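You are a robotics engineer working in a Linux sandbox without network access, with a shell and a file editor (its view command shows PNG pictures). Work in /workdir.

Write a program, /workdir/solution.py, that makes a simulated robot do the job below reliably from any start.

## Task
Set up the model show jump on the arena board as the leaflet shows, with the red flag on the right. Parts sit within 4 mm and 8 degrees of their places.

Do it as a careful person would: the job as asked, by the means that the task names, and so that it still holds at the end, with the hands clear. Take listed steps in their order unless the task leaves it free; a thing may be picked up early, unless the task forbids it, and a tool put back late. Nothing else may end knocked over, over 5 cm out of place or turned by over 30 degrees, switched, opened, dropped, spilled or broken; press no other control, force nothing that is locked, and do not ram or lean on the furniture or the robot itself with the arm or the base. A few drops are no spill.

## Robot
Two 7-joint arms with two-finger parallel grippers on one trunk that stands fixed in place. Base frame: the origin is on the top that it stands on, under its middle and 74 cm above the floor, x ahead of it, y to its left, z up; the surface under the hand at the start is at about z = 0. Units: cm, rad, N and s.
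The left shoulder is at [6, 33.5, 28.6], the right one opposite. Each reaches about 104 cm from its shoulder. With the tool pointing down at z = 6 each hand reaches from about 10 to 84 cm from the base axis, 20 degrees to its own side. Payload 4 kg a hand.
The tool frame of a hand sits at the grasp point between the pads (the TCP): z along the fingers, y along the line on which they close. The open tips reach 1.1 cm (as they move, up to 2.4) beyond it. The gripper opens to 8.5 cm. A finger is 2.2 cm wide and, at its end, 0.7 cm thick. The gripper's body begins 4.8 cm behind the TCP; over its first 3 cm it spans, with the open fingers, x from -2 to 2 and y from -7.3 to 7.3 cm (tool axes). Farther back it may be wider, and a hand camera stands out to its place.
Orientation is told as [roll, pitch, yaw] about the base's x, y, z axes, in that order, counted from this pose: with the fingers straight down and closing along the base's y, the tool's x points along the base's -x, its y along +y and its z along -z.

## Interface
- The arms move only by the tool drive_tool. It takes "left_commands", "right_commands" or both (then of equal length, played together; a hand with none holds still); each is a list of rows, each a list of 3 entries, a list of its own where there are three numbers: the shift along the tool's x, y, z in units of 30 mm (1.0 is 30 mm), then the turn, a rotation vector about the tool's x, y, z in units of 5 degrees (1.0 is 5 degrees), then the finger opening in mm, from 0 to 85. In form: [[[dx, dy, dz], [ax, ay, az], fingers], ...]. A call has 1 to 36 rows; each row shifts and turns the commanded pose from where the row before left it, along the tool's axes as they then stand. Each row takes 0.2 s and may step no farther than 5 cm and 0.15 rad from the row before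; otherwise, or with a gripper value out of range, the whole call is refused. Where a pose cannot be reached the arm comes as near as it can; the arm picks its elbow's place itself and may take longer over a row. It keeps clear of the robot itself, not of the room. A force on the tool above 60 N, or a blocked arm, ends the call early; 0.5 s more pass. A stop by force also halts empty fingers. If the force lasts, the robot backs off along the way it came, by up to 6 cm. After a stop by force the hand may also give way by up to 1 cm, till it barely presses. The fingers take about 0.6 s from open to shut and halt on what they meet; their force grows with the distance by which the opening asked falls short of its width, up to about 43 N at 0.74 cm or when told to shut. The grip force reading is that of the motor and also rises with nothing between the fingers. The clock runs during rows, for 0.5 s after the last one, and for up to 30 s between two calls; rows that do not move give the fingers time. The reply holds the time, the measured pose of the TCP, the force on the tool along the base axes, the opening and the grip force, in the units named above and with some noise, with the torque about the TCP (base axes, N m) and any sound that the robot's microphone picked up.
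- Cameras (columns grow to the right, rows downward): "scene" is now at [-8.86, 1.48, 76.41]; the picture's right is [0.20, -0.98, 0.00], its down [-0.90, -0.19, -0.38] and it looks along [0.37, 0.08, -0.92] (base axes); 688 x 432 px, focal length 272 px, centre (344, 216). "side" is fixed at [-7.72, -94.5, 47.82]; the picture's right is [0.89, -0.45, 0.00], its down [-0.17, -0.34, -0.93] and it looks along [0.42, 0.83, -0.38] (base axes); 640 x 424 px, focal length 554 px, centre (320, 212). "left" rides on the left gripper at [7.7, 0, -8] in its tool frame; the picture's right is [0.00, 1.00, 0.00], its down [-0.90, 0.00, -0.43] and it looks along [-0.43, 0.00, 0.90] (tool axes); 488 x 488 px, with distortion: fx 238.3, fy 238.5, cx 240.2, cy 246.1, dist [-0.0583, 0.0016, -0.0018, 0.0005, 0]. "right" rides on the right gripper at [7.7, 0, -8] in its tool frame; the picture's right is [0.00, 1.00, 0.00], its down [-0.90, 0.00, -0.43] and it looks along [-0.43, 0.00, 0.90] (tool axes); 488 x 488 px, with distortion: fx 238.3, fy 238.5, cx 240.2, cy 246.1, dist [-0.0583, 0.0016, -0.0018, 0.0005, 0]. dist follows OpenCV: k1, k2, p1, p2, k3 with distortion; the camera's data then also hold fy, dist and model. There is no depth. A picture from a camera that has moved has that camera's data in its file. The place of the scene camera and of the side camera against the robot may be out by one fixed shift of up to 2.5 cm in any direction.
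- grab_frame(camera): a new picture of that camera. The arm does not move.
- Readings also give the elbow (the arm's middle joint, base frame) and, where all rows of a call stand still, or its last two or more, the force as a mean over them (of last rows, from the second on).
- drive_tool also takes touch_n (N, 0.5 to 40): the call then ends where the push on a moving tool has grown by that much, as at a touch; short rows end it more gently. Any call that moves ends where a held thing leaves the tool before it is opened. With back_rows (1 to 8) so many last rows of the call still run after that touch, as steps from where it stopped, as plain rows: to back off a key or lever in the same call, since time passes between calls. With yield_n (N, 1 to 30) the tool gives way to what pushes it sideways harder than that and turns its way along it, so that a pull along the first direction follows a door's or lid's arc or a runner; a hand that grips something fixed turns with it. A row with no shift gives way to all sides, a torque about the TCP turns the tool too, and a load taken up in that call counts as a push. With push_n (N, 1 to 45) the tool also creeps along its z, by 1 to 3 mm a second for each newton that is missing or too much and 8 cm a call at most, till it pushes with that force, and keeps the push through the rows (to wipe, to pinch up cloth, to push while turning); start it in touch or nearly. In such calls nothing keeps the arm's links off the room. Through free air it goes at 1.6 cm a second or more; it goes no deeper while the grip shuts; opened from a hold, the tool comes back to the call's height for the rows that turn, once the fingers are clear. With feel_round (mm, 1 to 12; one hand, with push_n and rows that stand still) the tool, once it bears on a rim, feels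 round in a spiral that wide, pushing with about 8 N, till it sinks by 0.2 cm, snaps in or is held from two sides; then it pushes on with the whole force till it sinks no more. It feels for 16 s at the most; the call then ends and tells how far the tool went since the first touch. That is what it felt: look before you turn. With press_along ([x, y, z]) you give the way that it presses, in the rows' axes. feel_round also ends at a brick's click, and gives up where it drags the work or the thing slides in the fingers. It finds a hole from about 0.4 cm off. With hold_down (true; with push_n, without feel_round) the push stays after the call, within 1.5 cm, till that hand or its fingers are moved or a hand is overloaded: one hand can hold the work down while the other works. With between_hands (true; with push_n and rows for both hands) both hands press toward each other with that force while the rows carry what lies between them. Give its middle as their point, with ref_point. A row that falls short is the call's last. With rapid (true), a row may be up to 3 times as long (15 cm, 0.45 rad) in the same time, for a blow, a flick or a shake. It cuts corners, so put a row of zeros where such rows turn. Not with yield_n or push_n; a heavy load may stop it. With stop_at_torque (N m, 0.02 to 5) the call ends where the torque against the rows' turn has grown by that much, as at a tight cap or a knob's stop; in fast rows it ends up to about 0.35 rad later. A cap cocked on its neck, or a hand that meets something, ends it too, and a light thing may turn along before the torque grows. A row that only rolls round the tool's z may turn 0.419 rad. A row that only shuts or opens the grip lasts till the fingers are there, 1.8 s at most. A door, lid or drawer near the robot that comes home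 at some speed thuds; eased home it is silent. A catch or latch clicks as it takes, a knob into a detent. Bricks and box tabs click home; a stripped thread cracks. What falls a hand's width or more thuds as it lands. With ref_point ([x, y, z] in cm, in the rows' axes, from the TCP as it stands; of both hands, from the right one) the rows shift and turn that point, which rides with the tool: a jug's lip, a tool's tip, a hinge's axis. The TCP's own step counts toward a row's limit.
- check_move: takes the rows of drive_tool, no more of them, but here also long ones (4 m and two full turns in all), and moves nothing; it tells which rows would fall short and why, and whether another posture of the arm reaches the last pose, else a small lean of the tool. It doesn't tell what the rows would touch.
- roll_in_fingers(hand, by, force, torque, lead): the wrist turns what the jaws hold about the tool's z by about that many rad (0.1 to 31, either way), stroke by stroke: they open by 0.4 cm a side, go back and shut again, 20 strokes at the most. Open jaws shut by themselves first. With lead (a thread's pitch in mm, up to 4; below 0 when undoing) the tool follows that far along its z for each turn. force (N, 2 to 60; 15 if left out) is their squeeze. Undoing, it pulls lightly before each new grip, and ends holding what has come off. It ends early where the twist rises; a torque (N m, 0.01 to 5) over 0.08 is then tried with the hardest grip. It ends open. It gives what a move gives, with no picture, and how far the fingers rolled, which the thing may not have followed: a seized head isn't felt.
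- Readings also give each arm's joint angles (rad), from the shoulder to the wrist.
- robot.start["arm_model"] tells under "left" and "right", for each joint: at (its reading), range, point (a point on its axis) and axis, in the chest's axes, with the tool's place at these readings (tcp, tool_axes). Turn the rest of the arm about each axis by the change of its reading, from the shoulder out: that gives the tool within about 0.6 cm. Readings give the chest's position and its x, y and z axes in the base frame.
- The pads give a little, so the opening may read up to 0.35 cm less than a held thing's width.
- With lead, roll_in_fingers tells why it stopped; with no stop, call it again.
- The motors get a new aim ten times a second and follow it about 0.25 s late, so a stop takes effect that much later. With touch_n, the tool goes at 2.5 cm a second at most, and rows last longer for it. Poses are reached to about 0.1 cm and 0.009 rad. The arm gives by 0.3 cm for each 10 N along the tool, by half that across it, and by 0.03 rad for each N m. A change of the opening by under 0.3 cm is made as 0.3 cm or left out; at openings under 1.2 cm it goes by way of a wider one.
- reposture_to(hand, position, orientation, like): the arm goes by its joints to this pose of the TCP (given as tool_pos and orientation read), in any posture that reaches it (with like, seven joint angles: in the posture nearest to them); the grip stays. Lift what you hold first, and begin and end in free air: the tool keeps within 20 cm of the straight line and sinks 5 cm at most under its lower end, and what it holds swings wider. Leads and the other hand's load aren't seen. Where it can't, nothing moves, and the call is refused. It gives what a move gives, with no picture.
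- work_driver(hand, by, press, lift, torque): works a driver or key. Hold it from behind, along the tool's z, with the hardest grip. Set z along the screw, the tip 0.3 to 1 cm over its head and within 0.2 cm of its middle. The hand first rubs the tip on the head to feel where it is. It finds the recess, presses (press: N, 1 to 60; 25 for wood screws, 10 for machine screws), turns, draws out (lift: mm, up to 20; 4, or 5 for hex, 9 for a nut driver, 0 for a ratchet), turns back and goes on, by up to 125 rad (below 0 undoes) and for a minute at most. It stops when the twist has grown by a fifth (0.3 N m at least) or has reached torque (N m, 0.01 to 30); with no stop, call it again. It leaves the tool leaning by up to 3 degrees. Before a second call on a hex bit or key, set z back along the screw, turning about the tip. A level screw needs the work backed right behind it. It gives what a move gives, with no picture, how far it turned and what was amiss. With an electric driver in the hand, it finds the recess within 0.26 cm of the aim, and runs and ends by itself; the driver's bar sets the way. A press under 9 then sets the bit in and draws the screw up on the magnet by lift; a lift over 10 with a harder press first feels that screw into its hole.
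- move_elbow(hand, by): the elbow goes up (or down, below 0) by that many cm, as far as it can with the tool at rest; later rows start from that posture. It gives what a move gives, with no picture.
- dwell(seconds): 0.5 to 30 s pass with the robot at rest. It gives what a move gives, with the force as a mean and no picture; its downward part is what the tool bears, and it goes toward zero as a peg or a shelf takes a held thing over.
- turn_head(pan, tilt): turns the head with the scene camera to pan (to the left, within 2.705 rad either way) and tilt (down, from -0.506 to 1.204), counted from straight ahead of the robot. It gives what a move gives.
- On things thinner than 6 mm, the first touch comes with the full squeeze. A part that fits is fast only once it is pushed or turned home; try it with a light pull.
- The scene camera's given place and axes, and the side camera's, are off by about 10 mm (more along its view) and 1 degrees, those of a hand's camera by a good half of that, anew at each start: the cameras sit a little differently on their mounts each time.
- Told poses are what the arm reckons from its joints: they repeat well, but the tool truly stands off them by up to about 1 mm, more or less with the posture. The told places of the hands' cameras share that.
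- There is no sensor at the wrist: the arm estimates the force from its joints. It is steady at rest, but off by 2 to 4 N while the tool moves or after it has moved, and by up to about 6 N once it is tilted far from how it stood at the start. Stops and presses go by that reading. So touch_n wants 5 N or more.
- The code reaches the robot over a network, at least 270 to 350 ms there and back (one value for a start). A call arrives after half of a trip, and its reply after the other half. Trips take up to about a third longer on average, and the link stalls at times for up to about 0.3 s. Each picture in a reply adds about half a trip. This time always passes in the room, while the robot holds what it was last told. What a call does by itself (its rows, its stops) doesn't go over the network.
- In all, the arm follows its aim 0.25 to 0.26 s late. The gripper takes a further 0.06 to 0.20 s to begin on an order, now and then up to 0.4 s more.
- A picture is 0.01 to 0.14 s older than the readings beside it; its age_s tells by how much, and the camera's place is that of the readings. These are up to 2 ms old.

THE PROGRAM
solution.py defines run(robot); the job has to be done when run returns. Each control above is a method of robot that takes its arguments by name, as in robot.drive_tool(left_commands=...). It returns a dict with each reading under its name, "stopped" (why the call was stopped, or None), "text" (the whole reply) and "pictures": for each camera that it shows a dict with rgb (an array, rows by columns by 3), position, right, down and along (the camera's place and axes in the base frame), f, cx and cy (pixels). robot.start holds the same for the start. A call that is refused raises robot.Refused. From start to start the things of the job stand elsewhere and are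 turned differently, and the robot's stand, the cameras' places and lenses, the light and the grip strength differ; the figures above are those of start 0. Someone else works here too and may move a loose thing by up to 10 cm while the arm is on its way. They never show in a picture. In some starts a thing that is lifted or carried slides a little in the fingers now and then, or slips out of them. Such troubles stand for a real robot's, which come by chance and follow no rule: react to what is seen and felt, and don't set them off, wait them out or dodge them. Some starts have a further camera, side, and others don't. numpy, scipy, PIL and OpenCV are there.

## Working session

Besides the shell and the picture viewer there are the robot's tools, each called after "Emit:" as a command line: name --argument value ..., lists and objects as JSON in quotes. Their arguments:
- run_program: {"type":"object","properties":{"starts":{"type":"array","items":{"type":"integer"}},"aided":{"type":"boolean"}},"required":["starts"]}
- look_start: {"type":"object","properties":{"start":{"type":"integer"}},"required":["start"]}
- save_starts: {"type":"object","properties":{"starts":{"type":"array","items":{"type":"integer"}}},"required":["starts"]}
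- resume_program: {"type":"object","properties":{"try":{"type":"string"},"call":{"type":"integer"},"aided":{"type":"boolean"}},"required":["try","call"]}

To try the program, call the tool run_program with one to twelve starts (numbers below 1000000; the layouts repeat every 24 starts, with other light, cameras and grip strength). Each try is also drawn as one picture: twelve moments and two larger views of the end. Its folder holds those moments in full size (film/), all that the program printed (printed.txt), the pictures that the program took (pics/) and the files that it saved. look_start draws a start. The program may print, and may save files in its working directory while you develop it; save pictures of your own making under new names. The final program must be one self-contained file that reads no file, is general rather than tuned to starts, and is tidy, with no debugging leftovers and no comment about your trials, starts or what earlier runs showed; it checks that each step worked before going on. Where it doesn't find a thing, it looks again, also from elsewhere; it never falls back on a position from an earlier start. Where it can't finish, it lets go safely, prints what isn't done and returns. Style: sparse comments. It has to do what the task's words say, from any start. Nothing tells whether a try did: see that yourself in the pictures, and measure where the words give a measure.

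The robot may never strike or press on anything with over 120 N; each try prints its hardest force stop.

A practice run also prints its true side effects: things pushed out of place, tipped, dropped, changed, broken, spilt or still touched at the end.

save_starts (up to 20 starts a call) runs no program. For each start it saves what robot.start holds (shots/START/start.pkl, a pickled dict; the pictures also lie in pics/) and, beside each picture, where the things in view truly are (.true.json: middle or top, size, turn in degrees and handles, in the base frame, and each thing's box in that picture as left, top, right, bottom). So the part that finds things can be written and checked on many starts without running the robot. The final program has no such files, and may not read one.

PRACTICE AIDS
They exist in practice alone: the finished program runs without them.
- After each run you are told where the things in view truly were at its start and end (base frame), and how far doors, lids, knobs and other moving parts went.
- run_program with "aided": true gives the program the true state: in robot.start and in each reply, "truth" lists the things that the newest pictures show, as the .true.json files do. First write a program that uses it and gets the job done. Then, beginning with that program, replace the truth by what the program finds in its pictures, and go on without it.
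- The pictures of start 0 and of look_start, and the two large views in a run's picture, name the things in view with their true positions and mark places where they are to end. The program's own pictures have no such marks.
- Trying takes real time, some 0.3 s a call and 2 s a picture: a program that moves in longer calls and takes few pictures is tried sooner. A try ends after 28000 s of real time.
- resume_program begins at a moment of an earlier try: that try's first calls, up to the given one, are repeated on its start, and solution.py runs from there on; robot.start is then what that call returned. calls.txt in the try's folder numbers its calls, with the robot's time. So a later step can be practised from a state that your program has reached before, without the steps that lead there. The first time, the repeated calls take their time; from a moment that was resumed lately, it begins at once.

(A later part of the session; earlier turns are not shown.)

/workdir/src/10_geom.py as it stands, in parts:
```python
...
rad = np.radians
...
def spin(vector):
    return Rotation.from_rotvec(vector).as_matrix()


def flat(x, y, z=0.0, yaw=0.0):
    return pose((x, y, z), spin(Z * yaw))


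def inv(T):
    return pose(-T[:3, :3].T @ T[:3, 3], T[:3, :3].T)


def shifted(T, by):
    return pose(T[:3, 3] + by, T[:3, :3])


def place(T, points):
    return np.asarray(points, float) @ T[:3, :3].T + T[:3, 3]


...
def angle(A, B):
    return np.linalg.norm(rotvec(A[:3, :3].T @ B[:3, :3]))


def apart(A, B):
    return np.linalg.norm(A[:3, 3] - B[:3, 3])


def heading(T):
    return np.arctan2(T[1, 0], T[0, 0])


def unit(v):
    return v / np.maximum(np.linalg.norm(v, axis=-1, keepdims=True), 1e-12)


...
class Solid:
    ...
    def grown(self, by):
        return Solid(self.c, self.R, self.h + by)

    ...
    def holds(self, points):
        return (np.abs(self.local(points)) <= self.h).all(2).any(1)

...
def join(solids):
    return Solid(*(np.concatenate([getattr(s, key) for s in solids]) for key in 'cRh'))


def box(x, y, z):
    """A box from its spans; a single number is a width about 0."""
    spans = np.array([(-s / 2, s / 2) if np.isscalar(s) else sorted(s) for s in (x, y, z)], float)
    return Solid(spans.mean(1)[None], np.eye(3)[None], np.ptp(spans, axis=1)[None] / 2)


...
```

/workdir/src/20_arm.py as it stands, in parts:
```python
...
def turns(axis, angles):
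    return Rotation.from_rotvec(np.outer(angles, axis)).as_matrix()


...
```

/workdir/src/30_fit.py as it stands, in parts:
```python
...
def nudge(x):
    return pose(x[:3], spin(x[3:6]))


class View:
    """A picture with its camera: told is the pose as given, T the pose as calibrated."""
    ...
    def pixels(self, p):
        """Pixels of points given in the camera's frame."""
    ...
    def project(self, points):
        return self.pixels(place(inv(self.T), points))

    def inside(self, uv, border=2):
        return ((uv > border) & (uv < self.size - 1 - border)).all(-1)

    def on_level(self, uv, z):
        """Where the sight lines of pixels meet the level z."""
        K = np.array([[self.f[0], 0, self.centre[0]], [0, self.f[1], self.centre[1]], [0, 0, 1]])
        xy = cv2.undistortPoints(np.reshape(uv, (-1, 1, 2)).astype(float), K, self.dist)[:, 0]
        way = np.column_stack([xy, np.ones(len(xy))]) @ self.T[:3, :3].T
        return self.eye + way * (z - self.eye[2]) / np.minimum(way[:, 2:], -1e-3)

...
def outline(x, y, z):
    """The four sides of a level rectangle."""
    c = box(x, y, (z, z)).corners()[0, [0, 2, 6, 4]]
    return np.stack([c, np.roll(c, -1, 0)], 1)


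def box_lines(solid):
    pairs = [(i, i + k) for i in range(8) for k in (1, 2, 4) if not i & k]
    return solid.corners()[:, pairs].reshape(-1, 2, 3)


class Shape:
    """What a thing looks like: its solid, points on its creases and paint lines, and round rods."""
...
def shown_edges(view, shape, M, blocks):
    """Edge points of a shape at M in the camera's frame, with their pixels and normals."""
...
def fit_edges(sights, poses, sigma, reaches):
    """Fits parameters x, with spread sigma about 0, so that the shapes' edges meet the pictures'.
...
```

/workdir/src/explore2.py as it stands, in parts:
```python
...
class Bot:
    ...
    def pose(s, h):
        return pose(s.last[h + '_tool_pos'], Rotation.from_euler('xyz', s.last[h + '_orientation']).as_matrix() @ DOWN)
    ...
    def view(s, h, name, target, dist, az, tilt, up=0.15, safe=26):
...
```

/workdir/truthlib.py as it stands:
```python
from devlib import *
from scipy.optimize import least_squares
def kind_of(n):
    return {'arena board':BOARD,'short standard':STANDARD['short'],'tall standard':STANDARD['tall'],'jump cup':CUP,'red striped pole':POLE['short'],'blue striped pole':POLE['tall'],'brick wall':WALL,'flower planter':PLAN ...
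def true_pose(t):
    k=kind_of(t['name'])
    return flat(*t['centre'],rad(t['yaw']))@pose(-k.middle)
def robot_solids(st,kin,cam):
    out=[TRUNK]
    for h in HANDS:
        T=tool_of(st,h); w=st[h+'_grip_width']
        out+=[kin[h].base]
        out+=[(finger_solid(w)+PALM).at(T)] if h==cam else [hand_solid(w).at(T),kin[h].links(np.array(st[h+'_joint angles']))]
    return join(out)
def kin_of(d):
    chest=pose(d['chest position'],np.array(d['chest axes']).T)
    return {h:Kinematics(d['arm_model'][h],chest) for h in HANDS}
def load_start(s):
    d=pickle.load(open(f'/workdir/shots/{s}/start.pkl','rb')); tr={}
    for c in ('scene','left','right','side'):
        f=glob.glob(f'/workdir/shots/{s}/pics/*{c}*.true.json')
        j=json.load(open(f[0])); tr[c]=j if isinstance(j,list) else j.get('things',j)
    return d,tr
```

```bash
cd /workdir && cat > src/40_kinds.py <<'E'


# ---------------------------------------------------------------- the things of the job

BOARD_TOP, SOCKET_FLOOR, RECESS_FLOOR, RACK_FLOOR, CRADLE_FLOOR = 1.8, 0.6, 1.5, 0.5, 1.2
SOCKET_X, SOCKET_Y, PLANTER_X, PLANTER_Y = 13.5, {'short': 0.0, 'tall': 6.2}, 5.0, -5.5
SHOULDER, POST_TOP = {'short': 7.5, 'tall': 10.5}, {'short': 12.2, 'tall': 16.2}
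COLOURS = ('red', 'green', 'blue', 'white', 'black', 'board', 'bench', 'wood', 'other')
QUARTERS = [flat(0, 0, 0, k * np.pi / 2) for k in range(4)]
UPRIGHT, OVERTURNED = [np.eye(3)], [spin(X * np.pi)]
ON_FACE, ON_END = ([spin(axis * s * np.pi / 2) for s in (1, -1)] for axis in (X, Y))


def grip(at, across, width, depth, cost=0.0):
    """Pads on both sides of a point; the tips pass it by depth."""
    return SimpleNamespace(at=np.array(at, float), across=across, width=width, depth=depth, cost=cost)


class Kind:
    """A sort of thing. Marks are coloured patches to spot it by; alike are the turns that leave it the same."""

    def __init__(self, name, shape, coats, step, marks=(), rests=UPRIGHT, grips=(), alike=QUARTERS[:1],
                 levels=(), bulk=None):
        self.name, self.shape, self.marks = name, shape, marks
        self.rests, self.grips, self.alike, self.levels = rests, grips, alike, list(levels)
        self.solid = shape.solid if bulk is None else bulk
        self.corners = self.solid.corners().reshape(-1, 3)
        self.middle = (self.corners.min(0) + self.corners.max(0)) / 2
        self.radius = np.linalg.norm(self.corners - self.middle, axis=1).max()
        self.paint(coats, step)

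    def paint(self, coats, step):
        """Points on the first coat's surface with their outward areas and colours; later coats cover earlier."""
        points, areas = [], []
        body = coats[0][1]
        for c, R, h in zip(body.c, body.R, body.h):
            counts = np.ceil(2 * h / step).astype(int)
            for axis, side in itertools.product(range(3), (1, -1)):
                spans = [[side] if k == axis else (2 * np.arange(n) + 1) / n - 1 for k, n in enumerate(counts)]
                face = np.array(list(itertools.product(*spans))) * h @ R.T + c
                points.append(face)
                areas.append(np.tile(side * R[:, axis] * 4 * h.prod() / h[axis] / len(face), (len(face), 1)))
        points, areas = np.vstack(points), np.vstack(areas)
        bare = ~body.holds(points + 0.02 * unit(areas))
        if len(self.rests) == 1 and not self.grips:
            bare &= unit(areas)[:, 2] > 0.3
        self.points, self.areas = points[bare], areas[bare]
        self.colours = np.zeros(bare.sum(), int)
        for colour, solid in coats:
            self.colours[solid.grown(0.01).holds(self.points)] = COLOURS.index(colour)

    def resting(self, R, level):
        """Its pose when turned by R and lying on a level, with its middle over the origin."""
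        return pose(np.append(-(R @ self.middle)[:2], level - (self.corners @ R[2]).min()), R)


def make_board():
    sockets = [(s * SOCKET_X, y, 0) for s in (1, -1) for y in SOCKET_Y.values()]
    lines = [outline(33, 18, BOARD_TOP), outline(18.16, 2.36, BOARD_TOP)]
    lines += [outline(2.09, 2.09, BOARD_TOP) + at for at in sockets]
    lines += [outline(6.16, 2.36, BOARD_TOP) + (s * PLANTER_X, PLANTER_Y, 0) for s in (1, -1)]
    solid = box(33, 18, (0, BOARD_TOP))
    return Kind('board', Shape(solid, 0.45, box(1, 1, (0.5, 1)), np.vstack(lines)),
                [('bench', box(39, 24, (0, BOARD_TOP))), ('board', solid)], 3.0)


def make_leaflet():
    lean = pose(R=spin(-X * rad(30)))
    sheet = box(43, (0, 0.3), (0, 32)).at(lean)
    foot = box(43, (0, 0.3), (0, 12)).at(lean)
    around = box(52, (-4, 0), (-0.1, 0)) + box((22.5, 26), (0, 4), (-0.1, 0)) + box((-26, -22.5), (0, 4), (-0.1, 0))
    return Kind('leaflet', Shape(sheet, 1.5), [('wood', around + foot), ('other', foot)], 2.5,
                bulk=sheet + box(43, (0, 17), (0, 0.5)))


def make_house():
    wall = box(400, (0, 20), (0, 200))
    return Kind('house', Shape(wall, 100), [('wood', box(150, 12, (-0.1, 0))), ('other', wall)], 2.0)


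def make_wall():
    solid = box(18, 2.2, (0, 5))
    grips = [grip((x, 0, 3.4), Y, 2.2, 0.9, 0.12 * abs(x)) for x in (0, 3, -3, 6, -6)]
    grips += [grip((x, 0, 2.5), Z, 5.0, 0.8, 1 + 0.1 * abs(x)) for x in (0, 4, -4, 7, -7)]
    return Kind('wall', Shape(solid, 0.4), [('red', solid), ('white', box(19, 3, (4.7, 6)))], 1.1,
                [('white', (0, 0, 5)), ('red', (0, 0, 2.5))], UPRIGHT + ON_FACE[:1] + ON_END[:1] + OVERTURNED,
                grips, QUARTERS[::2])


def make_planter():
    solid = box(6, 2.2, (0, 2.03))
    return Kind('planter', Shape(solid, 0.25), [('green', solid), ('other', box(5.2, 1.4, (1.9, 3)))], 0.6,
                [('green', (0, 0, 1.3))], UPRIGHT + ON_FACE[:1] + ON_END[:1] + OVERTURNED,
                [grip((0, 0, 1.2), X, 6.0, 0.6), grip((0, 0, 1.2), Y, 2.2, 0.6, 0.5)], QUARTERS[::2],
                bulk=solid + box(5.6, 1.8, (2, 3.1)))


def make_standard(size, colour):
    shoulder, top = SHOULDER[size], POST_TOP[size]
    solid = box(2, 2, (0, shoulder - 0.03)) + box(1.4, 1.4, (shoulder - 0.5, top - 0.2))
    panel = np.array([(1, -0.55, 2.35), (1, 0.55, 2.35), (1, 0.55, shoulder - 1.03), (1, -0.55, shoulder - 1.03)])
    lines = np.vstack([place(T, np.stack([panel, np.roll(panel, -1, 0)], 1)) for T in QUARTERS])
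    panels = join([box(2.1, 1.1, (2.35, shoulder - 1)).at(T) for T in QUARTERS[:2]])
    shown = box(2, 2, (1.2, shoulder)) + box(1.4, 1.4, (shoulder - 0.5, top - 0.1))
    grips = [grip((0, 0, top - 1.9), axis, 1.4, 1.1) for axis in (X, Y)]
    grips += [grip((0, 0, shoulder - 1.6), axis, 2.0, 0.7, 1.0) for axis in (X, Y)]
    return Kind(size + ' standard', Shape(solid, 0.25, lines=lines), [('white', shown), (colour, panels)], 0.66,
                [(colour, (0, 0, shoulder / 2 + 0.7))], UPRIGHT + ON_FACE[:1], grips, QUARTERS, [RACK_FLOOR],
                bulk=solid + box(1.2, 1.2, (top - 1, top)))


def make_cup():
    sleeve = [box((0.775, 1.09), 2.18, (0, 1.6)).at(T) for T in QUARTERS]
    cradle = [box((1, 3.2), (s * 0.7, s * 0.93), (0, 1.35)) for s in (1, -1)] + [box((1, 3.2), 1.86, (0, 0.3))]
    bulk = box(2.18, 2.18, (0, 1.6)) + box((1, 3.2), 1.86, (0, 1.35))
    return Kind('cup', Shape(join(sleeve + cradle), 0.2), [('black', bulk)], 0.45, [('black', (1.0, 0, 0.8))],
                UPRIGHT + ON_FACE + ON_END + OVERTURNED,
                [grip((1.055, 0, 0.8), X, 4.29, 0.55), grip((0, 0, 0.8), Y, 2.18, 0.55, 0.2)], bulk=bulk)


def make_pole(colour):
    core = box(24.5, 0.84, 0.84)
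    rings = [[(x, 0.6 * np.cos(a), 0.6 * np.sin(a)), (x, 0.6 * np.cos(a + 0.4), 0.6 * np.sin(a + 0.4))]
             for x in np.arange(8) * 3.5 - 12.25 for a in np.arange(0, 6.2, 0.4)]
    stripes = join([box(3.5, 2, 2).at(flat(x, 0)) for x in (-7, 0, 7)])
    shape = Shape(core, 0.4, box(1, 0.1, 0.1), rings, [((-12.25, 0, 0), (12.25, 0, 0), 0.6)])
    grips = [grip((x, 0, 0), Y, 1.2, 0.75, 0.3 * abs(x)) for x in (0, 2.5, -2.5, 5, -5)]
    return Kind(colour + ' pole', shape, [(colour, core), ('white', stripes)], 0.7,
                [(colour, (3.5, 0, 0)), (colour, (10.5, 0, 0))], UPRIGHT, grips, QUARTERS[::2], [CRADLE_FLOOR],
                bulk=box(24.5, 1.2, 1.2))


def make_flag(colour):
    cap = box(2.09, 2.09, (0, 1.68))
    cloth = [box((0, x), 0.1, (4.8 - h, 4.8 + h)) for x, h in ((1.0, 0.8), (2.2, 0.3))]
    hem = [[(0.2, 0, 6.02), (3.0, 0, 4.76)], [(0.3, 0, 3.7), (3.0, 0, 4.72)]]
    shape = Shape(cap, 0.2, lines=hem, rods=[((0, 0, 1.7), (0, 0, 3.7), 0.175)])
    bulk = join([cap, box(0.4, 0.4, (1, 6)), box((0, 1.5), 0.2, (3.6, 6)), box((1.5, 3), 0.2, (4.1, 5.4))])
    return Kind(colour + ' flag', shape, [(colour, join([cap, box(0.25, 0.25, (1, 6))] + cloth))], 0.55,
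                [(colour, (0.2, 0, 1.8))], UPRIGHT + ON_FACE + ON_END[1:],
                [grip((0, 0, 0.9), Y, 2.09, 0.6), grip((0, 0, 0.9), X, 2.09, 0.6, 0.5)], bulk=bulk)


BOARD, LEAFLET, HOUSE = make_board(), make_leaflet(), make_house()
WALL, PLANTER, CUP = make_wall(), make_planter(), make_cup()
STANDARD = {'short': make_standard('short', 'red'), 'tall': make_standard('tall', 'blue')}
POLE = {'short': make_pole('red'), 'tall': make_pole('blue')}
FLAG = {1: make_flag('red'), -1: make_flag('white')}
KIT = {WALL: 1, PLANTER: 2, STANDARD['short']: 2, STANDARD['tall']: 2, CUP: 4,
       POLE['short']: 1, POLE['tall']: 1, FLAG[1]: 1, FLAG[-1]: 1}
E
cat > src/50_spot.py <<'E'


# ---------------------------------------------------------------- spotting things by colour and shape

def ramp(x, low, high):
    return np.clip((x - low) / (high - low), 0, 1)


def colour_maps(view, board=None):
    """How well each pixel fits each of COLOURS, judged against the bench's wood."""
    log = np.log(cv2.GaussianBlur(view.rgb, (0, 0), 0.6) + 4)
    u, v, light = log[..., 0] - log[..., 1], log[..., 2] - log[..., 1], log[..., 1]
    wood = (u > 0.08) & (u < 0.42) & (v < -0.2) & (light > 4)
    if not wood.any():
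        return np.zeros(wood.shape + (len(COLOURS),), np.float32)
    bench = wood if board is None else wood & ~silhouette(view, board)
    bench = bench if bench.sum() > 2000 else wood
    u, v = u - np.median(u[bench]), v - np.median(v[bench])
    near = [cv2.blur(cv2.blur(a.astype(np.float32), (61, 61)), (61, 61)) for a in (light * wood, wood)]
    light = light - (near[0] + 0.02 * np.median(light[wood])) / (near[1] + 0.02)
    grey = v - u
    red = ramp(u + 0.3 * v, 0.09, 0.19) * ramp(u, -0.02, 0.08)
    green = ramp(-u - v, 0.06, 0.2) * ramp(-u, 0.08, 0.18) * ramp(-light, 0, 0.2)
    blue = ramp(grey - 0.3 * light, 0.58, 0.76) * ramp(v, 0.3, 0.45)
    pale = ramp(grey + 0.25 * np.maximum(light, 0), 0.22, 0.36)
    white = pale * ramp(light, -0.5, -0.2)
    black = ramp(0.4 * ramp(grey, 0.1, 0.4) - light, 0.5, 0.8) * (1 - red) * (1 - green) * (1 - ramp(grey, 0.6, 0.8))
    wood = (1 - red) * (1 - green) * (1 - pale) * (1 - black)
    board = ramp(-cv2.GaussianBlur(u + 0.25 * v, (0, 0), 1.2), 0.015, 0.04)
    return np.dstack([red, green, blue, white, black, wood * board, wood * (1 - board), wood, 1 - wood]).astype('f')


def silhouette(view, solid):
    mask = np.zeros(view.size[::-1], np.uint8)
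    lines = place(inv(view.T), box_lines(solid)).reshape(-1, 12, 2, 3)
    t = np.linspace(0, 1, 12)[:, None, None, None]
    points = (lines[:, :, 0] * (1 - t) + lines[:, :, 1] * t).transpose(1, 0, 2, 3).reshape(len(lines), -1, 3)
    for p, uv in zip(points, view.pixels(points)):
        if (p[:, 2] > 0.5).sum() > 2:
            cv2.fillConvexPoly(mask, cv2.convexHull(np.rint(uv[p[:, 2] > 0.5]).astype(np.int32)), 1)
    return mask > 0


def agreement(view, kind, poses, colour=None):
    """For each pose, the pixels that the thing would fill, those in clear view and those of the right colour."""
    chosen = slice(None) if colour is None else kind.colours == colour
    M = (inv(view.T) @ np.reshape(poses, (-1, 4, 4))).astype('f')
    turn = M[:, :3, :3].transpose(0, 2, 1)
    p = kind.points[chosen].astype('f') @ turn + M[:, None, :3, 3]
    facing = -(kind.areas[chosen].astype('f') @ turn * p).sum(2)
    area = np.maximum(facing, 0) * view.f[0] ** 2 / np.maximum(p[..., 2], 3) ** 3
    uv = view.pixels(p)
    u, v = np.rint(np.clip(uv, 0, view.size - 1)).astype(int).transpose(2, 0, 1)
    clear = area * (view.inside(uv) & view.clear[v, u] & (p[..., 2] > 3))
    return area.sum(1), clear.sum(1), (clear * view.colours[v, u, kind.colours[chosen]]).sum(1)


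def merit(view, kind, poses):
    batches = [agreement(view, kind, poses[i:i + 1500]) for i in range(0, len(poses), 1500)]
    whole, clear, right = np.concatenate(batches, 1)
    return (right - 0.45 * clear) / (1 if kind.grips else np.maximum(whole, 1))


def turned(poses, centres, moves):
    """Each pose after each level move (dx, dy, turn about its centre)."""
    R = turns(Z, moves[:, 2])
    T = np.tile(np.eye(4), (len(poses), len(moves), 1, 1))
    T[..., :3, :3] = R @ poses[:, None, :3, :3]
    T[..., :3, 3] = np.einsum('mij,nj->nmi', R, poses[:, :3, 3] - centres) + centres[:, None] + moves * [1, 1, 0]
    return T


def climb(view, kind, poses, keep, steps):
    """Slides and turns the best few unlike poses until their colours fit best."""
    starts, best = [], poses[np.argsort(-merit(view, kind, poses))[:300]]
    for T in best:
        if len(starts) < keep and all(unlike(kind, T, other, 1.5 * steps[0]) for other in starts):
            starts.append(T)
    poses = np.array(starts)
    moves = np.array(list(itertools.product((0, -1, 1), repeat=3))) * [1, 1, 1.3 / max(kind.radius, 4)]
    for step in steps:
        tried = turned(poses, poses[:, :3, :3] @ kind.middle + poses[:, :3, 3], moves * step)
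        merits = merit(view, kind, tried.reshape(-1, 4, 4)).reshape(len(poses), -1)
        poses = tried[np.arange(len(poses)), merits.argmax(1)]
    return poses, merits.max(1)


def unlike(kind, A, B, by):
    """Whether two poses put some corner of the thing farther apart than by."""
    corners = place(A, kind.corners)
    return all(np.abs(corners - place(B @ S, kind.corners)).max() > by for S in kind.alike)


def settle(view, kind, T, blocks, slack=1.0, lean=0.004):
    """Fits a thing that rests near T to the picture's edges; gives its pose and how well it fits."""
    middle = place(T, kind.middle)
    scale = view.f[0] / np.linalg.norm(middle - view.eye)

    def moved(x):
        return pose(middle) @ nudge(x) @ pose(-middle) @ T

    sigma = [slack, slack, 0.1 + 10 * lean, lean, lean, 1.5 * slack / max(kind.radius, 4)]
    reaches = np.maximum(np.array([0.7, 0.45, 0.3, 0.15, 0, 0]) * min(slack * scale, 14), [2.5, 2.5, 2, 2, 1.5, 1.5])
    fit = fit_edges([(view, kind.shape, blocks)], lambda x: [inv(view.T) @ moved(x)], sigma, reaches)
    return moved(fit.x), fit.score[0]


def best_fit(view, kind, poses, blocks, slack):
    """Of several rough poses, the one whose edges and colours fit best once settled."""
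    fits = [settle(view, kind, T, blocks, slack) for T in poses]
    merits = merit(view, kind, np.array([T for T, _ in fits]))
    best = np.argmax([edges + m / max(merits.max(), 1e-6) for (_, edges), m in zip(fits, merits)])
    return fits[best]


def looks_right(view, kind, T, shown):
    """Whether that share of the thing is in clear view, and each of its colours where it should be."""
    (whole,), (clear,), (right,) = agreement(view, kind, T)
    if clear < max(shown * whole, 25) or right < 0.66 * clear:
        return False
    parts = [agreement(view, kind, T, colour) for colour in set(kind.colours)]
    return all(good[0] > 0.4 * seen[0] - 3 for _, seen, good in parts)


def spread_poses(points, yaws):
    return np.array([flat(x, y, 0, yaw) for yaw in yaws for x, y in [(0, 0)]])[None] + \
        np.array([pose((x, y, 0)) - np.eye(4) for x, y in points])[:, None]


def bench_grid(step, reach=90):
    span = np.arange(-reach, reach + 1, step)
    grid = np.array(list(itertools.product(span, span, [0.0])))
    return grid[(np.linalg.norm(grid, axis=1) < reach) & (grid[:, 0] > -30)]


def colour_at(view, points, colour):
    """A colour's fit at points; 0 where they are out of clear view."""
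    p = place(inv(view.T), points)
    uv = view.pixels(p)
    u, v = np.rint(np.clip(uv, 0, view.size - 1)).astype(int).T
    clear = view.inside(uv) & view.clear[v, u] & (p[:, 2] > 3)
    return clear if colour is None else clear * view.colours[v, u, COLOURS.index(colour)]


def find_board(view, blocks):
    grid = bench_grid(2.5, 70)
    grid = grid[colour_at(view, grid + BOARD_TOP * Z, 'board') > 0.3]
    if not len(grid):
        return None
    poses = spread_poses(grid[:, :2], np.arange(0, np.pi, rad(10))).reshape(-1, 4, 4)
    poses, merits = climb(view, BOARD, poses, 3, (1.5, 1.5, 0.8, 0.5))
    poses = [T @ S for T in poses[merits > 0.7 * merits.max()] for S in QUARTERS[::2]]
    if not poses:
        return None
    T, score = max((settle(view, BOARD, T, blocks, 1.5) for T in poses), key=lambda fit: fit[1])
    return T if score > 0.5 else None


def find_leaflet(view, blocks):
    grid = bench_grid(2.5)
    grid = grid[(grid[:, 0] > 5) & (np.linalg.norm(grid, axis=1) > 20)]
    near = [colour_at(view, grid + 4 * way, 'wood') for way in (X, -X, Y, -Y)]
    grid = grid[(np.max(near, 0) > 0.5) & (np.min(near, 0) < 0.5)]
    if not len(grid):
        return None
    poses = spread_poses(grid[:, :2], np.arange(-170, -9, 8) * np.pi / 180).reshape(-1, 4, 4)
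    poses, merits = climb(view, LEAFLET, poses, 4, (2, 2, 1, 0.5))
    T, score = best_fit(view, LEAFLET, poses, blocks, 1.5)
    return T if merits.max() > 0.25 else None


def find_house(view, leaflet):
    """The house wall runs along the bench's far edge, behind the leaflet."""
    poses = np.array([leaflet @ flat(0, y, 0, rad(turn)) for y in np.arange(12, 50, 1.5) for turn in range(-24, 25, 2)])
    merits = merit(view, HOUSE, poses)
    return poses[merits.argmax()] if merits.max() > 0.1 else leaflet @ flat(0, 18)


def spot_parts(view, kinds, levels, allowed, blocks, fallen=()):
    """Parts that account for coloured patches in clear view, as (kind, pose), the largest first."""
    found = []
    for colour in sorted({colour for kind in kinds for colour, _ in kind.marks}):
        mask = (view.colours[..., COLOURS.index(colour)] > 0.5) & view.clear
        _, _, stats, centres = cv2.connectedComponentsWithStats(mask.astype(np.uint8))
        for area, centre in zip(stats[1:, cv2.CC_STAT_AREA], centres[1:]):
            ground = view.on_level(centre, 2.0)[0]
            size = area * (np.linalg.norm(ground - view.eye) / view.f[0]) ** 2
            if area < 4 or not 0.25 < size < 400 or not allowed(ground):
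                continue
            for kind in kinds:
                poses = patch_poses(view, kind, colour, centre, levels(ground), kind in fallen)
                if not len(poses):
                    continue
                whole = agreement(view, kind, poses, COLOURS.index(colour))[0]
                poses = poses[(area < 1.8 * whole + 10) & (area > 0.03 * whole)]
                if len(poses):
                    keep = 10 if kind in fallen else 4
                    poses, merits = climb(view, kind, poses, keep, (1.5, 1.5, 0.7, 0.7, 0.35)[kind.radius < 4:])
                    if looks_right(view, kind, poses[merits.argmax()], 0.4):
                        found.append((merits.max(), kind, poses[merits > 0.7 * merits.max()]))
    parts = []
    for _, kind, poses in sorted(found, key=lambda f: -f[0]):
        shown = 0.8 if kind.radius < 4 else 0.45
        poses = [T for T in poses if looks_right(view, kind, T, shown)]
        if poses:
            T, edges = best_fit(view, kind, poses + rivals(kind, poses[0]), blocks, 0.7)
            if edges > 0.4 and looks_right(view, kind, T, shown):
                parts.append((kind, T))
                view.clear &= ~silhouette(view, kind.solid.at(T).grown(0.25))
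    return parts


def rivals(kind, T):
    """Poses that fill nearly the same outline."""
    middle = pose(place(T, kind.middle))
    turns_by = [np.pi] if kind is CUP else [np.pi / 6, np.pi / 3] if kind in STANDARD.values() and T[2, 2] > 0.9 else []
    return [middle @ flat(0, 0, 0, turn) @ inv(middle) @ T for turn in turns_by]


def patch_poses(view, kind, colour, pixel, levels, fallen):
    """Poses that would put one of a kind's marks at a pixel."""
    poses = [np.zeros((0, 4, 4))]
    yaws = np.arange(0, 2 * np.pi, min(0.39, 1.4 / kind.radius))
    for mark in (np.array(at, float) for c, at in kind.marks if c == colour):
        for R, level in itertools.product(kind.rests if fallen else UPRIGHT,
                                          levels + kind.levels if fallen else kind.levels or levels):
            T = kind.resting(R, level)
            at = place(T, mark)
            T = shifted(T, view.on_level(pixel, at[2])[0] - at)
            poses.append(turned(T[None], place(T, mark)[None], np.outer(yaws, Z))[0])
    return np.concatenate(poses)
E
cat > t_spot.py <<'E'
from truthlib import *
SM=pickle.load(open('startmounts.pkl','rb'))
ims=[]
for s in range(24):
    d,tr=load_start(s); kin=kin_of(d); c='scene'
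    v=View(d['pictures'][c],SM[s,c]); rob=robot_solids(d,kin,c).grown(0.6)
    t0=time.time()
    v.colours=colour_maps(v); v.clear=~silhouette(v,rob)
    B=find_board(v,rob); t1=time.time(); Lf=find_leaflet(v,rob); t2=time.time()
    v.clear&=~silhouette(v,LEAFLET.solid.at(Lf).grown(1)); H=find_house(v,Lf)
    tb=true_pose([t for t in tr[c] if 'board' in t['name']][0])
    print(s,'board',None if B is None else (round(apart(B,tb),2),round(np.degrees(angle(B,tb)),1)),'leaf',Lf[:2,3].round(1),round(np.degrees(heading(Lf))),'house',(inv(Lf)@H)[1,3].round(1),round(np.degrees(heading(inv(Lf)@H))),'t %.1f %.1f'%(t1-t0,t2-t1),end=' ')
    t0=time.time()
    ps=spot_parts(v,list(KIT),lambda p:[0.0],lambda p:np.linalg.norm(p)<85 and abs(place(inv(H),p)[0])<72 and place(inv(H),p)[1]<0,rob)
    ts=[(kind_of(t['name']),true_pose(t)) for t in tr[c] if kind_of(t['name']) in KIT]; used=set(); msg=[]
    for k,T in ps:
        m=[(np.linalg.norm(place(T,k.middle)-place(U,k.middle)),i) for i,(kk,U) in enumerate(ts) if kk is k]
        if m and min(m)[0]<2.5:
            e,i=min(m); used.add(i); a=np.degrees(min(angle(T@S,ts[i][1]) for S in k.alike))
            if e>0.7 or a>12: msg.append('%s(%.1f,%.0f)'%(k.name,e,a))
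        else: msg.append('FALSE %s %s'%(k.name,T[:2,3].round()))
    print('t %.1f'%(time.time()-t0),len(ps),msg,'MISS',[k.name for i,(k,U) in enumerate(ts) if i not in used])
    im=v.rgb[...,::-1].astype(np.uint8).copy()
    for k,T in ps+[(BOARD,B),(LEAFLET,Lf)]:
        if T is not None:
            for u in shown_edges(v,k.shape,inv(v.T)@T,None)[1]: im[int(round(u[1])),int(round(u[0]))]=(255,255,0)
    for u in v.project(place(H,np.outer(np.arange(-70,70,2),X))): cv2.circle(im,(int(u[0]),int(u[1])),1,(255,0,255))
    ims.append(im)
sheet(ims[:9],3)
E
python3 t_spot.py
```

```text
0 board (np.float64(0.08), np.float64(0.3)) leaf [56.2 -0.6] -69 house 24.0 -20 t 0.6 0.3 Traceback (most recent call last):
  File "/workdir/t_spot.py", line 14, in <module>
    ps=spot_parts(v,list(KIT),lambda p:[0.0],lambda p:np.linalg.norm(p)<85 and abs(place(inv(H),p)[0])<72 and place(inv(H),p)[1]<0,rob)
  File "/workdir/src/50_spot.py", line 198, in spot_parts
    poses, merits = climb(view, kind, poses, keep, (1.5, 1.5, 0.7, 0.7, 0.35)[kind.radius < 4:])
                                                   ~~~~~~~~~~~~~~~~~~~~~~~~~~^^^^^^^^^^^^^^^^^^
TypeError: slice indices must be integers or None or have an __index__ method
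```

```bash
cd /workdir && sed -i 's/(1.5, 1.5, 0.7, 0.7, 0.35)\[kind.radius < 4:\]/(1.4, 1.4, 0.7, 0.7, 0.35)/' src/50_spot.py && sed -i "s/(round(apart(B,tb),2),round(np.degrees(angle(B,tb)),1))/'%.2f %.1f'%(apart(B,tb),np.degrees(angle(B,tb)))/" t_spot.py && python3 t_spot.py
```

```text
0 board 0.08 0.3 leaf [56.2 -0.6] -69 house 24.0 -20 t 0.6 0.3 t 4.0 15 ['FALSE cup [ 79. -25.]'] MISS ['short standard']
1 board 0.07 0.2 leaf [52.6 24.3] -90 house 25.5 0 t 0.6 0.3 t 3.5 15 ['FALSE red flag [25. 48.]', 'FALSE white flag [30. 51.]'] MISS ['red pole', 'blue pole']
2 board 0.02 0.3 leaf [51.5  3.7] -138 house 25.5 2 t 0.6 0.2 t 3.2 12 ['wall(2.2,0)', 'red flag(1.3,88)'] MISS ['short standard', 'short standard', 'tall standard']
3 board 0.08 0.5 leaf [ 78.1 -50.7] -90 house 18.0 0 t 0.6 0.3 t 3.2 10 ['FALSE white flag [62. 18.]'] MISS ['short standard', 'short standard', 'red pole', 'tall standard', 'tall standard', 'blue pole']
4 board 0.01 0.3 leaf [ 78.1 -35.2] -90 house 18.0 0 t 0.6 0.2 t 2.8 11 ['FALSE white flag [56. 17.]', 'FALSE white flag [64. 17.]'] MISS ['short standard', 'short standard', 'red pole', 'tall standard', 'tall standard', 'blue pole']
5 board 0.04 0.4 leaf [54.7 25.2] -87 house 24.0 -4 t 0.6 0.2 t 3.0 13 ['tall standard(0.3,13)', 'tall standard(0.2,22)', 'short standard(0.2,20)', 'short standard(0.2,14)', 'FALSE red flag [20. 40.]'] MISS ['red pole', 'blue pole', 'wall']
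6 board 0.05 0.3 leaf [ 77.9 -40.2] -90 house 18.0 0 t 0.6 0.3 t 2.4 9 ['FALSE white flag [60.  9.]'] MISS ['short standard', 'short standard', 'red pole', 'tall standard', 'tall standard', 'blue pole', 'planter']
7 board 0.04 0.4 leaf [51.6 19.2] -89 house 27.0 0 t 0.6 0.3 t 3.4 15 ['red flag(2.0,172)', 'FALSE red flag [23. 35.]'] MISS ['red pole']
8 board 0.03 0.2 leaf [55.6 15.7] -85 house 22.5 -4 t 0.6 0.3 t 3.8 15 [] MISS []
9 board 0.09 0.3 leaf [ 78.2 -30.4] -90 house 18.0 0 t 0.6 0.2 t 4.9 17 ['FALSE white flag [ 55. -17.]', 'FALSE white flag [51. 18.]', 'FALSE white flag [62. -4.]', 'FALSE white flag [62. -9.]'] MISS ['cup', 'wall']
10 board 0.04 0.2 leaf [ 78.1 -35.3] -90 house 18.0 0 t 0.6 0.2 t 2.9 11 ['FALSE white flag [63. 26.]', 'FALSE white flag [63. 23.]'] MISS ['short standard', 'short standard', 'red pole', 'tall standard', 'tall standard', 'blue pole']
11 board 0.05 0.3 leaf [ 77.9 -42.1] -90 house 18.0 0 t 0.6 0.3 t 2.8 11 ['FALSE white flag [54.  1.]', 'FALSE white flag [64. 12.]'] MISS ['short standard', 'short standard', 'red pole', 'tall standard', 'tall standard', 'blue pole']
12 board 0.01 0.1 leaf [ 77.9 -50.4] -90 house 18.0 0 t 0.6 0.2 t 3.0 10 ['wall(1.4,0)', 'FALSE white flag [65. -2.]', 'FALSE white flag [65. -5.]'] MISS ['short standard', 'short standard', 'red pole', 'tall standard', 'tall standard', 'blue pole', 'planter']
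13 board 0.07 0.2 leaf [73.1 32. ] -90 house 18.0 0 t 0.6 0.2 t 3.1 10 ['FALSE white flag [ 48. -40.]', 'FALSE white flag [ 58. -35.]', 'FALSE white flag [ 57. -38.]'] MISS ['cup', 'cup', 'cup', 'wall', 'planter', 'white flag', 'planter', 'red flag']
14 board 0.10 0.4 leaf [ 78.3 -35.7] -90 house 18.0 0 t 0.6 0.3 t 2.8 10 ['FALSE white flag [ -8. -41.]', 'FALSE white flag [51. 24.]', 'FALSE white flag [60. 16.]'] MISS ['short standard', 'short standard', 'red pole', 'tall standard', 'tall standard', 'blue pole', 'planter', 'planter']
15 board 0.10 0.3 leaf [44.4 -1.8] -134 house 25.5 0 t 0.6 0.2 t 3.2 13 ['tall standard(0.2,13)'] MISS ['short standard', 'red flag']
16 board 0.05 0.1 leaf [56.7  6.7] -90 house 22.5 0 t 0.6 0.3 t 3.6 15 ['short standard(0.2,12)', 'FALSE white flag [ 23. -43.]'] MISS ['wall']
17 board 0.04 0.3 leaf [ 77.9 -43.4] -90 house 18.0 0 t 0.6 0.2 t 2.4 9 [] MISS ['short standard', 'short standard', 'red pole', 'tall standard', 'tall standard', 'blue pole']
18 board 0.04 0.2 leaf [56. 14.] -80 house 24.0 -12 t 0.6 0.2 t 2.5 10 [] MISS ['short standard', 'red pole', 'tall standard', 'tall standard', 'blue pole']
19 board 0.03 0.2 leaf [ 73.  -40.1] -90 house 18.0 0 t 0.6 0.3 t 2.3 9 ['cup(0.2,179)', 'red flag(0.3,14)'] MISS ['short standard', 'short standard', 'red pole', 'tall standard', 'tall standard', 'blue pole']
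20 board 0.04 0.4 leaf [ 77.8 -40.4] -90 house 18.0 0 t 0.6 0.3 t 2.5 11 ['FALSE white flag [60. 29.]', 'FALSE white flag [60. 24.]', 'FALSE white flag [59. 21.]'] MISS ['short standard', 'short standard', 'red pole', 'tall standard', 'tall standard', 'blue pole', 'planter']
21 board 0.04 0.4 leaf [57.   6.4] -87 house 21.0 -2 t 0.6 0.3 t 3.6 15 [] MISS []
22 board 0.03 0.1 leaf [ 68.3 -34.7] -89 house 18.0 0 t 0.6 0.3 t 2.9 12 ['FALSE white flag [54.  6.]', 'FALSE white flag [53.  1.]', 'FALSE white flag [54. 10.]'] MISS ['short standard', 'short standard', 'red pole', 'tall standard', 'tall standard', 'blue pole']
23 board 0.10 0.1 leaf [ 48.9 -33.6] -135 house 18.0 0 t 0.6 0.2 t 3.3 12 ['FALSE wall [65. 31.]', 'FALSE white flag [ 55. -13.]', 'FALSE white flag [58. -9.]'] MISS ['short standard', 'short standard', 'tall standard', 'tall standard', 'wall', 'planter']
```

View /workdir/v/a.png

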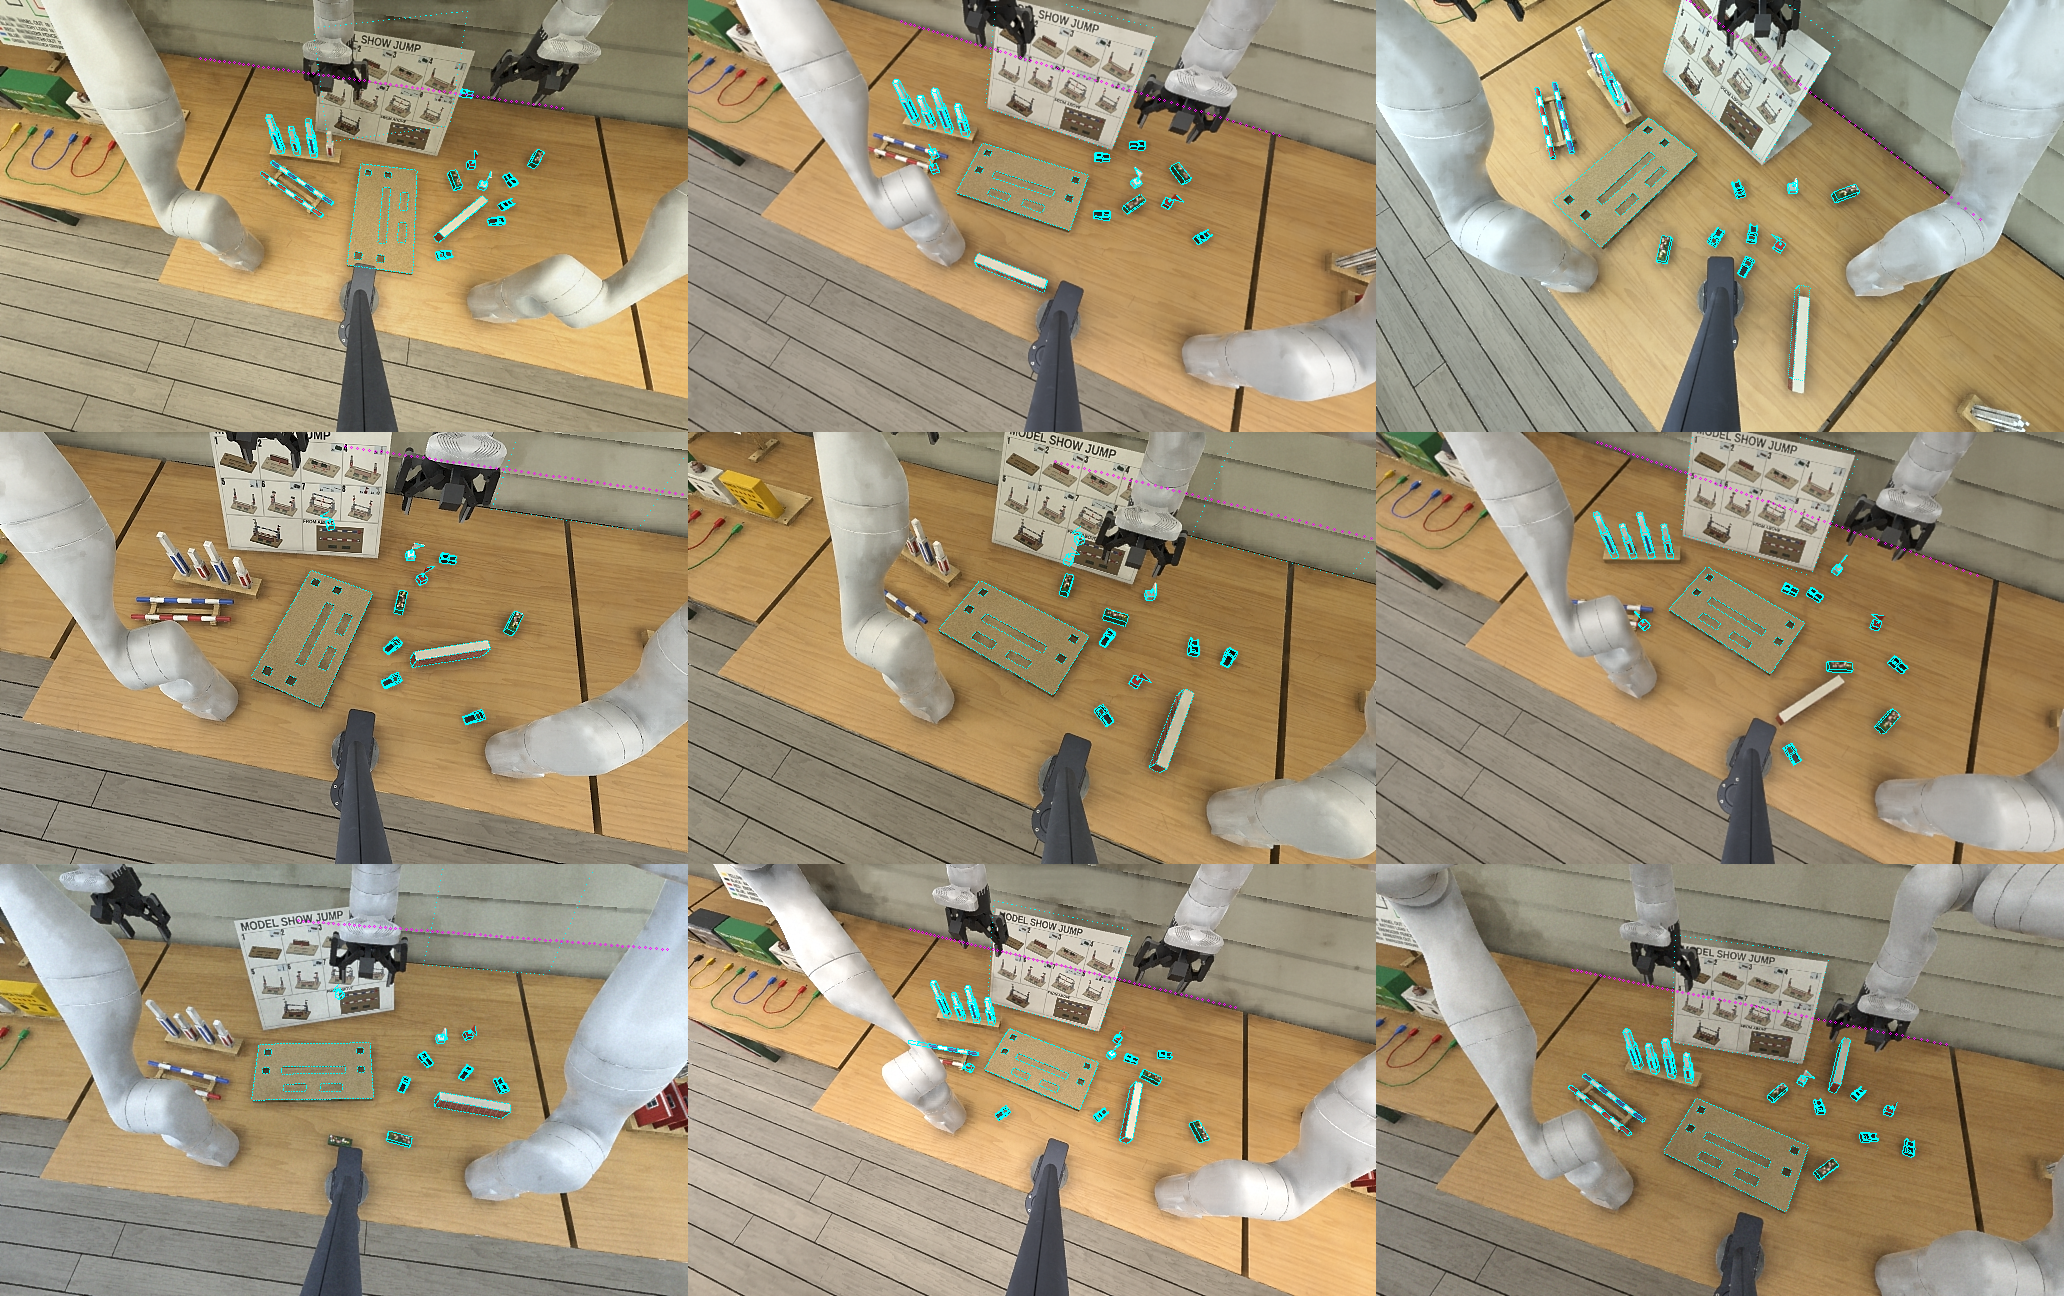

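```bash
cd /workdir && python3 - <<'E'
s=open('src/50_spot.py').read()
a=s.index('def find_leaflet'); b=s.index('def spot_parts')
s=s[:a]+'''def find_house(view):
    """The house wall runs along the bench's far edge."""
    poses = np.array([flat(0, 0, 0, rad(turn)) @ flat(x, y) for turn in range(-170, -9, 2)
                      for y in np.arange(30, 110, 2.0) for x in (-30, 0, 30)])
    poses, merits = climb(view, HOUSE, poses, 3, (1, 1, 0.5))
    return poses[merits.argmax()] if merits.max() > 0.12 else None


def find_leaflet(view, house, blocks):
    poses = np.array([house @ flat(x, y, 0, rad(turn)) for turn in range(-30, 31, 6)
                      for y in np.arange(-42, -13, 2.0) for x in np.arange(-80, 80, 2.5)])
    poses, merits = climb(view, LEAFLET, poses, 3, (2, 1, 1, 0.5))
    return settle(view, LEAFLET, poses[merits.argmax()], blocks, 1.5)[0] if merits.max() > 0.25 else None


'''+s[b:]
open('src/50_spot.py','w').write(s)
s=open('t_spot.py').read()
s=s.replace("Lf=find_leaflet(v,rob); t2=time.time()","H=find_house(v); Lf=find_leaflet(v,H,rob); t2=time.time(); H=H@flat((inv(H)@Lf)[0,3],0)").replace("; H=find_house(v,Lf)","")
s=s.replace("'t %.1f %.1f'","'m %.2f %.2f'%(merit(v0,HOUSE,H[None])[0],merit(v0,LEAFLET,Lf[None])[0]),'t %.1f %.1f'").replace("    B=find_board","    import copy; v0=copy.copy(v); v0.clear=v.clear.copy()\n    B=find_board")
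open('t_spot.py','w').write(s)
s=open('src/40_kinds.py').read()
s=s.replace("box(150, 12, (-0.1, 0))), ('other', wall)], 2.0)","box(150, 12, (-0.1, 0))), ('other', wall)], 3.0)")
s=s.replace("box(19, 3, (4.7, 6)))], 1.1,","box(19, 3, (4.7, 6)))], 0.75,")
open('src/40_kinds.py','w').write(s)
E
python3 t_spot.py
```

```text
0 board 0.08 0.3 leaf [56.3 -0.6] -69 house 20.2 -21 m 0.28 0.42 t 0.6 0.7 t 4.2 15 ['FALSE cup [ 79. -25.]'] MISS ['short standard']
1 board 0.07 0.2 leaf [52.6 24.3] -90 house 24.8 0 m 0.20 0.45 t 0.6 0.6 t 3.5 15 ['FALSE red flag [25. 48.]', 'FALSE white flag [30. 51.]'] MISS ['red pole', 'blue pole']
2 board 0.02 0.3 leaf [69.5 53.3] -174 house 20.7 34 m 0.24 0.36 t 0.6 0.6 t 1.5 5 ['FALSE white flag [43. 42.]'] MISS ['short standard', 'cup', 'tall standard', 'cup', 'tall standard', 'cup', 'blue pole', 'wall', 'planter', 'white flag', 'red flag']
3 board 0.08 0.5 leaf [51.3 23.9] -85 house 26.4 -4 m 0.20 0.41 t 0.6 0.6 t 4.2 15 ['FALSE red flag [26. 38.]'] MISS ['red pole']
4 board 0.01 0.3 leaf [65.9 38. ] -127 house 10.7 36 m 0.18 0.41 t 0.6 0.7 t 3.2 10 ['short standard(0.5,32)'] MISS ['short standard', 'red pole', 'tall standard', 'tall standard', 'blue pole']
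5 board 0.04 0.4 leaf [54.7 25.2] -87 house 22.8 -3 m 0.27 0.47 t 0.6 0.6 t 3.1 13 ['tall standard(0.3,13)', 'tall standard(0.2,22)', 'short standard(0.2,20)', 'short standard(0.2,14)', 'FALSE red flag [20. 40.]'] MISS ['red pole', 'blue pole', 'wall']
6 board 0.05 0.3 leaf [49.6 11.4] -72 house 28.0 -18 m 0.31 0.40 t 0.6 0.6 t 3.3 12 ['FALSE red flag [19. 38.]'] MISS ['red pole', 'tall standard', 'blue pole', 'planter']
7 board 0.04 0.4 leaf [51.6 19.2] -89 house 25.9 -1 m 0.27 0.44 t 0.6 0.7 t 3.5 15 ['red flag(2.0,172)', 'FALSE red flag [23. 35.]'] MISS ['red pole']
8 board 0.03 0.2 leaf [56.4 15.9] -88 house 21.5 -2 m 0.20 0.41 t 0.6 0.7 t 3.9 15 [] MISS []
9 board 0.09 0.3 leaf [52.1  1.7] -79 house 25.4 -11 m 0.20 0.44 t 0.6 0.7 t 3.8 13 [] MISS ['cup', 'wall']
10 board 0.04 0.2 leaf [61.3 27. ] -44 house 11.0 -45 m 0.17 0.36 t 0.6 0.7 t 2.6 9 [] MISS ['short standard', 'short standard', 'red pole', 'tall standard', 'tall standard', 'blue pole']
11 board 0.05 0.3 leaf [55.1 20.3] -96 house 22.6 6 m 0.17 0.39 t 0.6 0.6 t 3.4 14 [] MISS ['tall standard']
12 board 0.01 0.1 leaf [55.7  6.1] -98 house 22.1 8 m 0.34 0.43 t 0.6 0.6 t 4.0 14 [] MISS ['planter']
13 board 0.07 0.2 leaf [ 56.3 -33. ] -66 house 15.4 -24 m 0.23 0.41 t 0.6 0.6 t 3.4 11 ['FALSE white flag [ 48. -40.]', 'FALSE red flag [ 24. -42.]'] MISS ['cup', 'cup', 'cup', 'wall', 'planter', 'planter']
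14 board 0.10 0.4 leaf [50.7 25.1] -94 house 27.6 4 m 0.24 0.44 t 0.6 0.7 t 3.3 10 ['short standard(0.1,16)', 'FALSE white flag [ -8. -41.]'] MISS ['short standard', 'red pole', 'tall standard', 'blue pole', 'planter', 'planter']
15 board 0.10 0.3 leaf [58.  44.5] 179 house 18.2 43 m 0.20 0.29 t 0.6 0.7 t 2.0 6 [] MISS ['short standard', 'short standard', 'red pole', 'tall standard', 'tall standard', 'cup', 'blue pole', 'wall', 'red flag']
16 board 0.05 0.1 leaf [56.7  6.7] -90 house 21.3 0 m 0.33 0.46 t 0.6 0.6 t 4.2 15 ['short standard(0.2,12)', 'FALSE white flag [ 23. -43.]'] MISS ['wall']
17 board 0.04 0.3 leaf [64.8 27.8] -130 house 10.8 40 m 0.28 0.36 t 0.6 0.6 t 3.6 12 ['short standard(0.3,16)'] MISS ['red pole', 'tall standard', 'blue pole']
18 board 0.04 0.2 leaf [54.4 15.4] -86 house 24.0 -3 m 0.25 0.46 t 0.6 0.6 t 2.7 10 [] MISS ['short standard', 'red pole', 'tall standard', 'tall standard', 'blue pole']
19 board 0.03 0.2 leaf [50.6 15.6] -87 house 22.4 -3 m 0.28 0.39 t 0.6 0.6 t 2.8 11 ['cup(0.2,179)', 'red flag(0.3,14)'] MISS ['short standard', 'red pole', 'tall standard', 'blue pole']
20 board 0.04 0.4 leaf [49.8 33. ] -87 house 28.6 -3 m 0.14 0.38 t 0.6 0.6 t 2.2 8 [] MISS ['short standard', 'short standard', 'red pole', 'tall standard', 'tall standard', 'blue pole', 'planter']
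21 board 0.04 0.4 leaf [58.2  6.8] -89 house 19.3 -1 m 0.33 0.40 t 0.6 0.6 t 3.9 15 [] MISS []
22 board 0.03 0.1 leaf [45.7 14.6] -91 house 22.6 2 m 0.26 0.45 t 0.6 0.6 t 2.9 11 [] MISS ['short standard', 'red pole', 'tall standard', 'blue pole']Traceback (most recent call last):
  File "/workdir/t_spot.py", line 10, in <module>
    B=find_board(v,rob); t1=time.time(); H=find_house(v); Lf=find_leaflet(v,H,rob); t2=time.time(); H=H@flat((inv(H)@Lf)[0,3],0)
                                                                                                              ~~~~~~^~~
ValueError: matmul: Input operand 1 does not have enough dimensions (has 0, gufunc core with signature (n?,k),(k,m?)->(n?,m?) requires 1)
```

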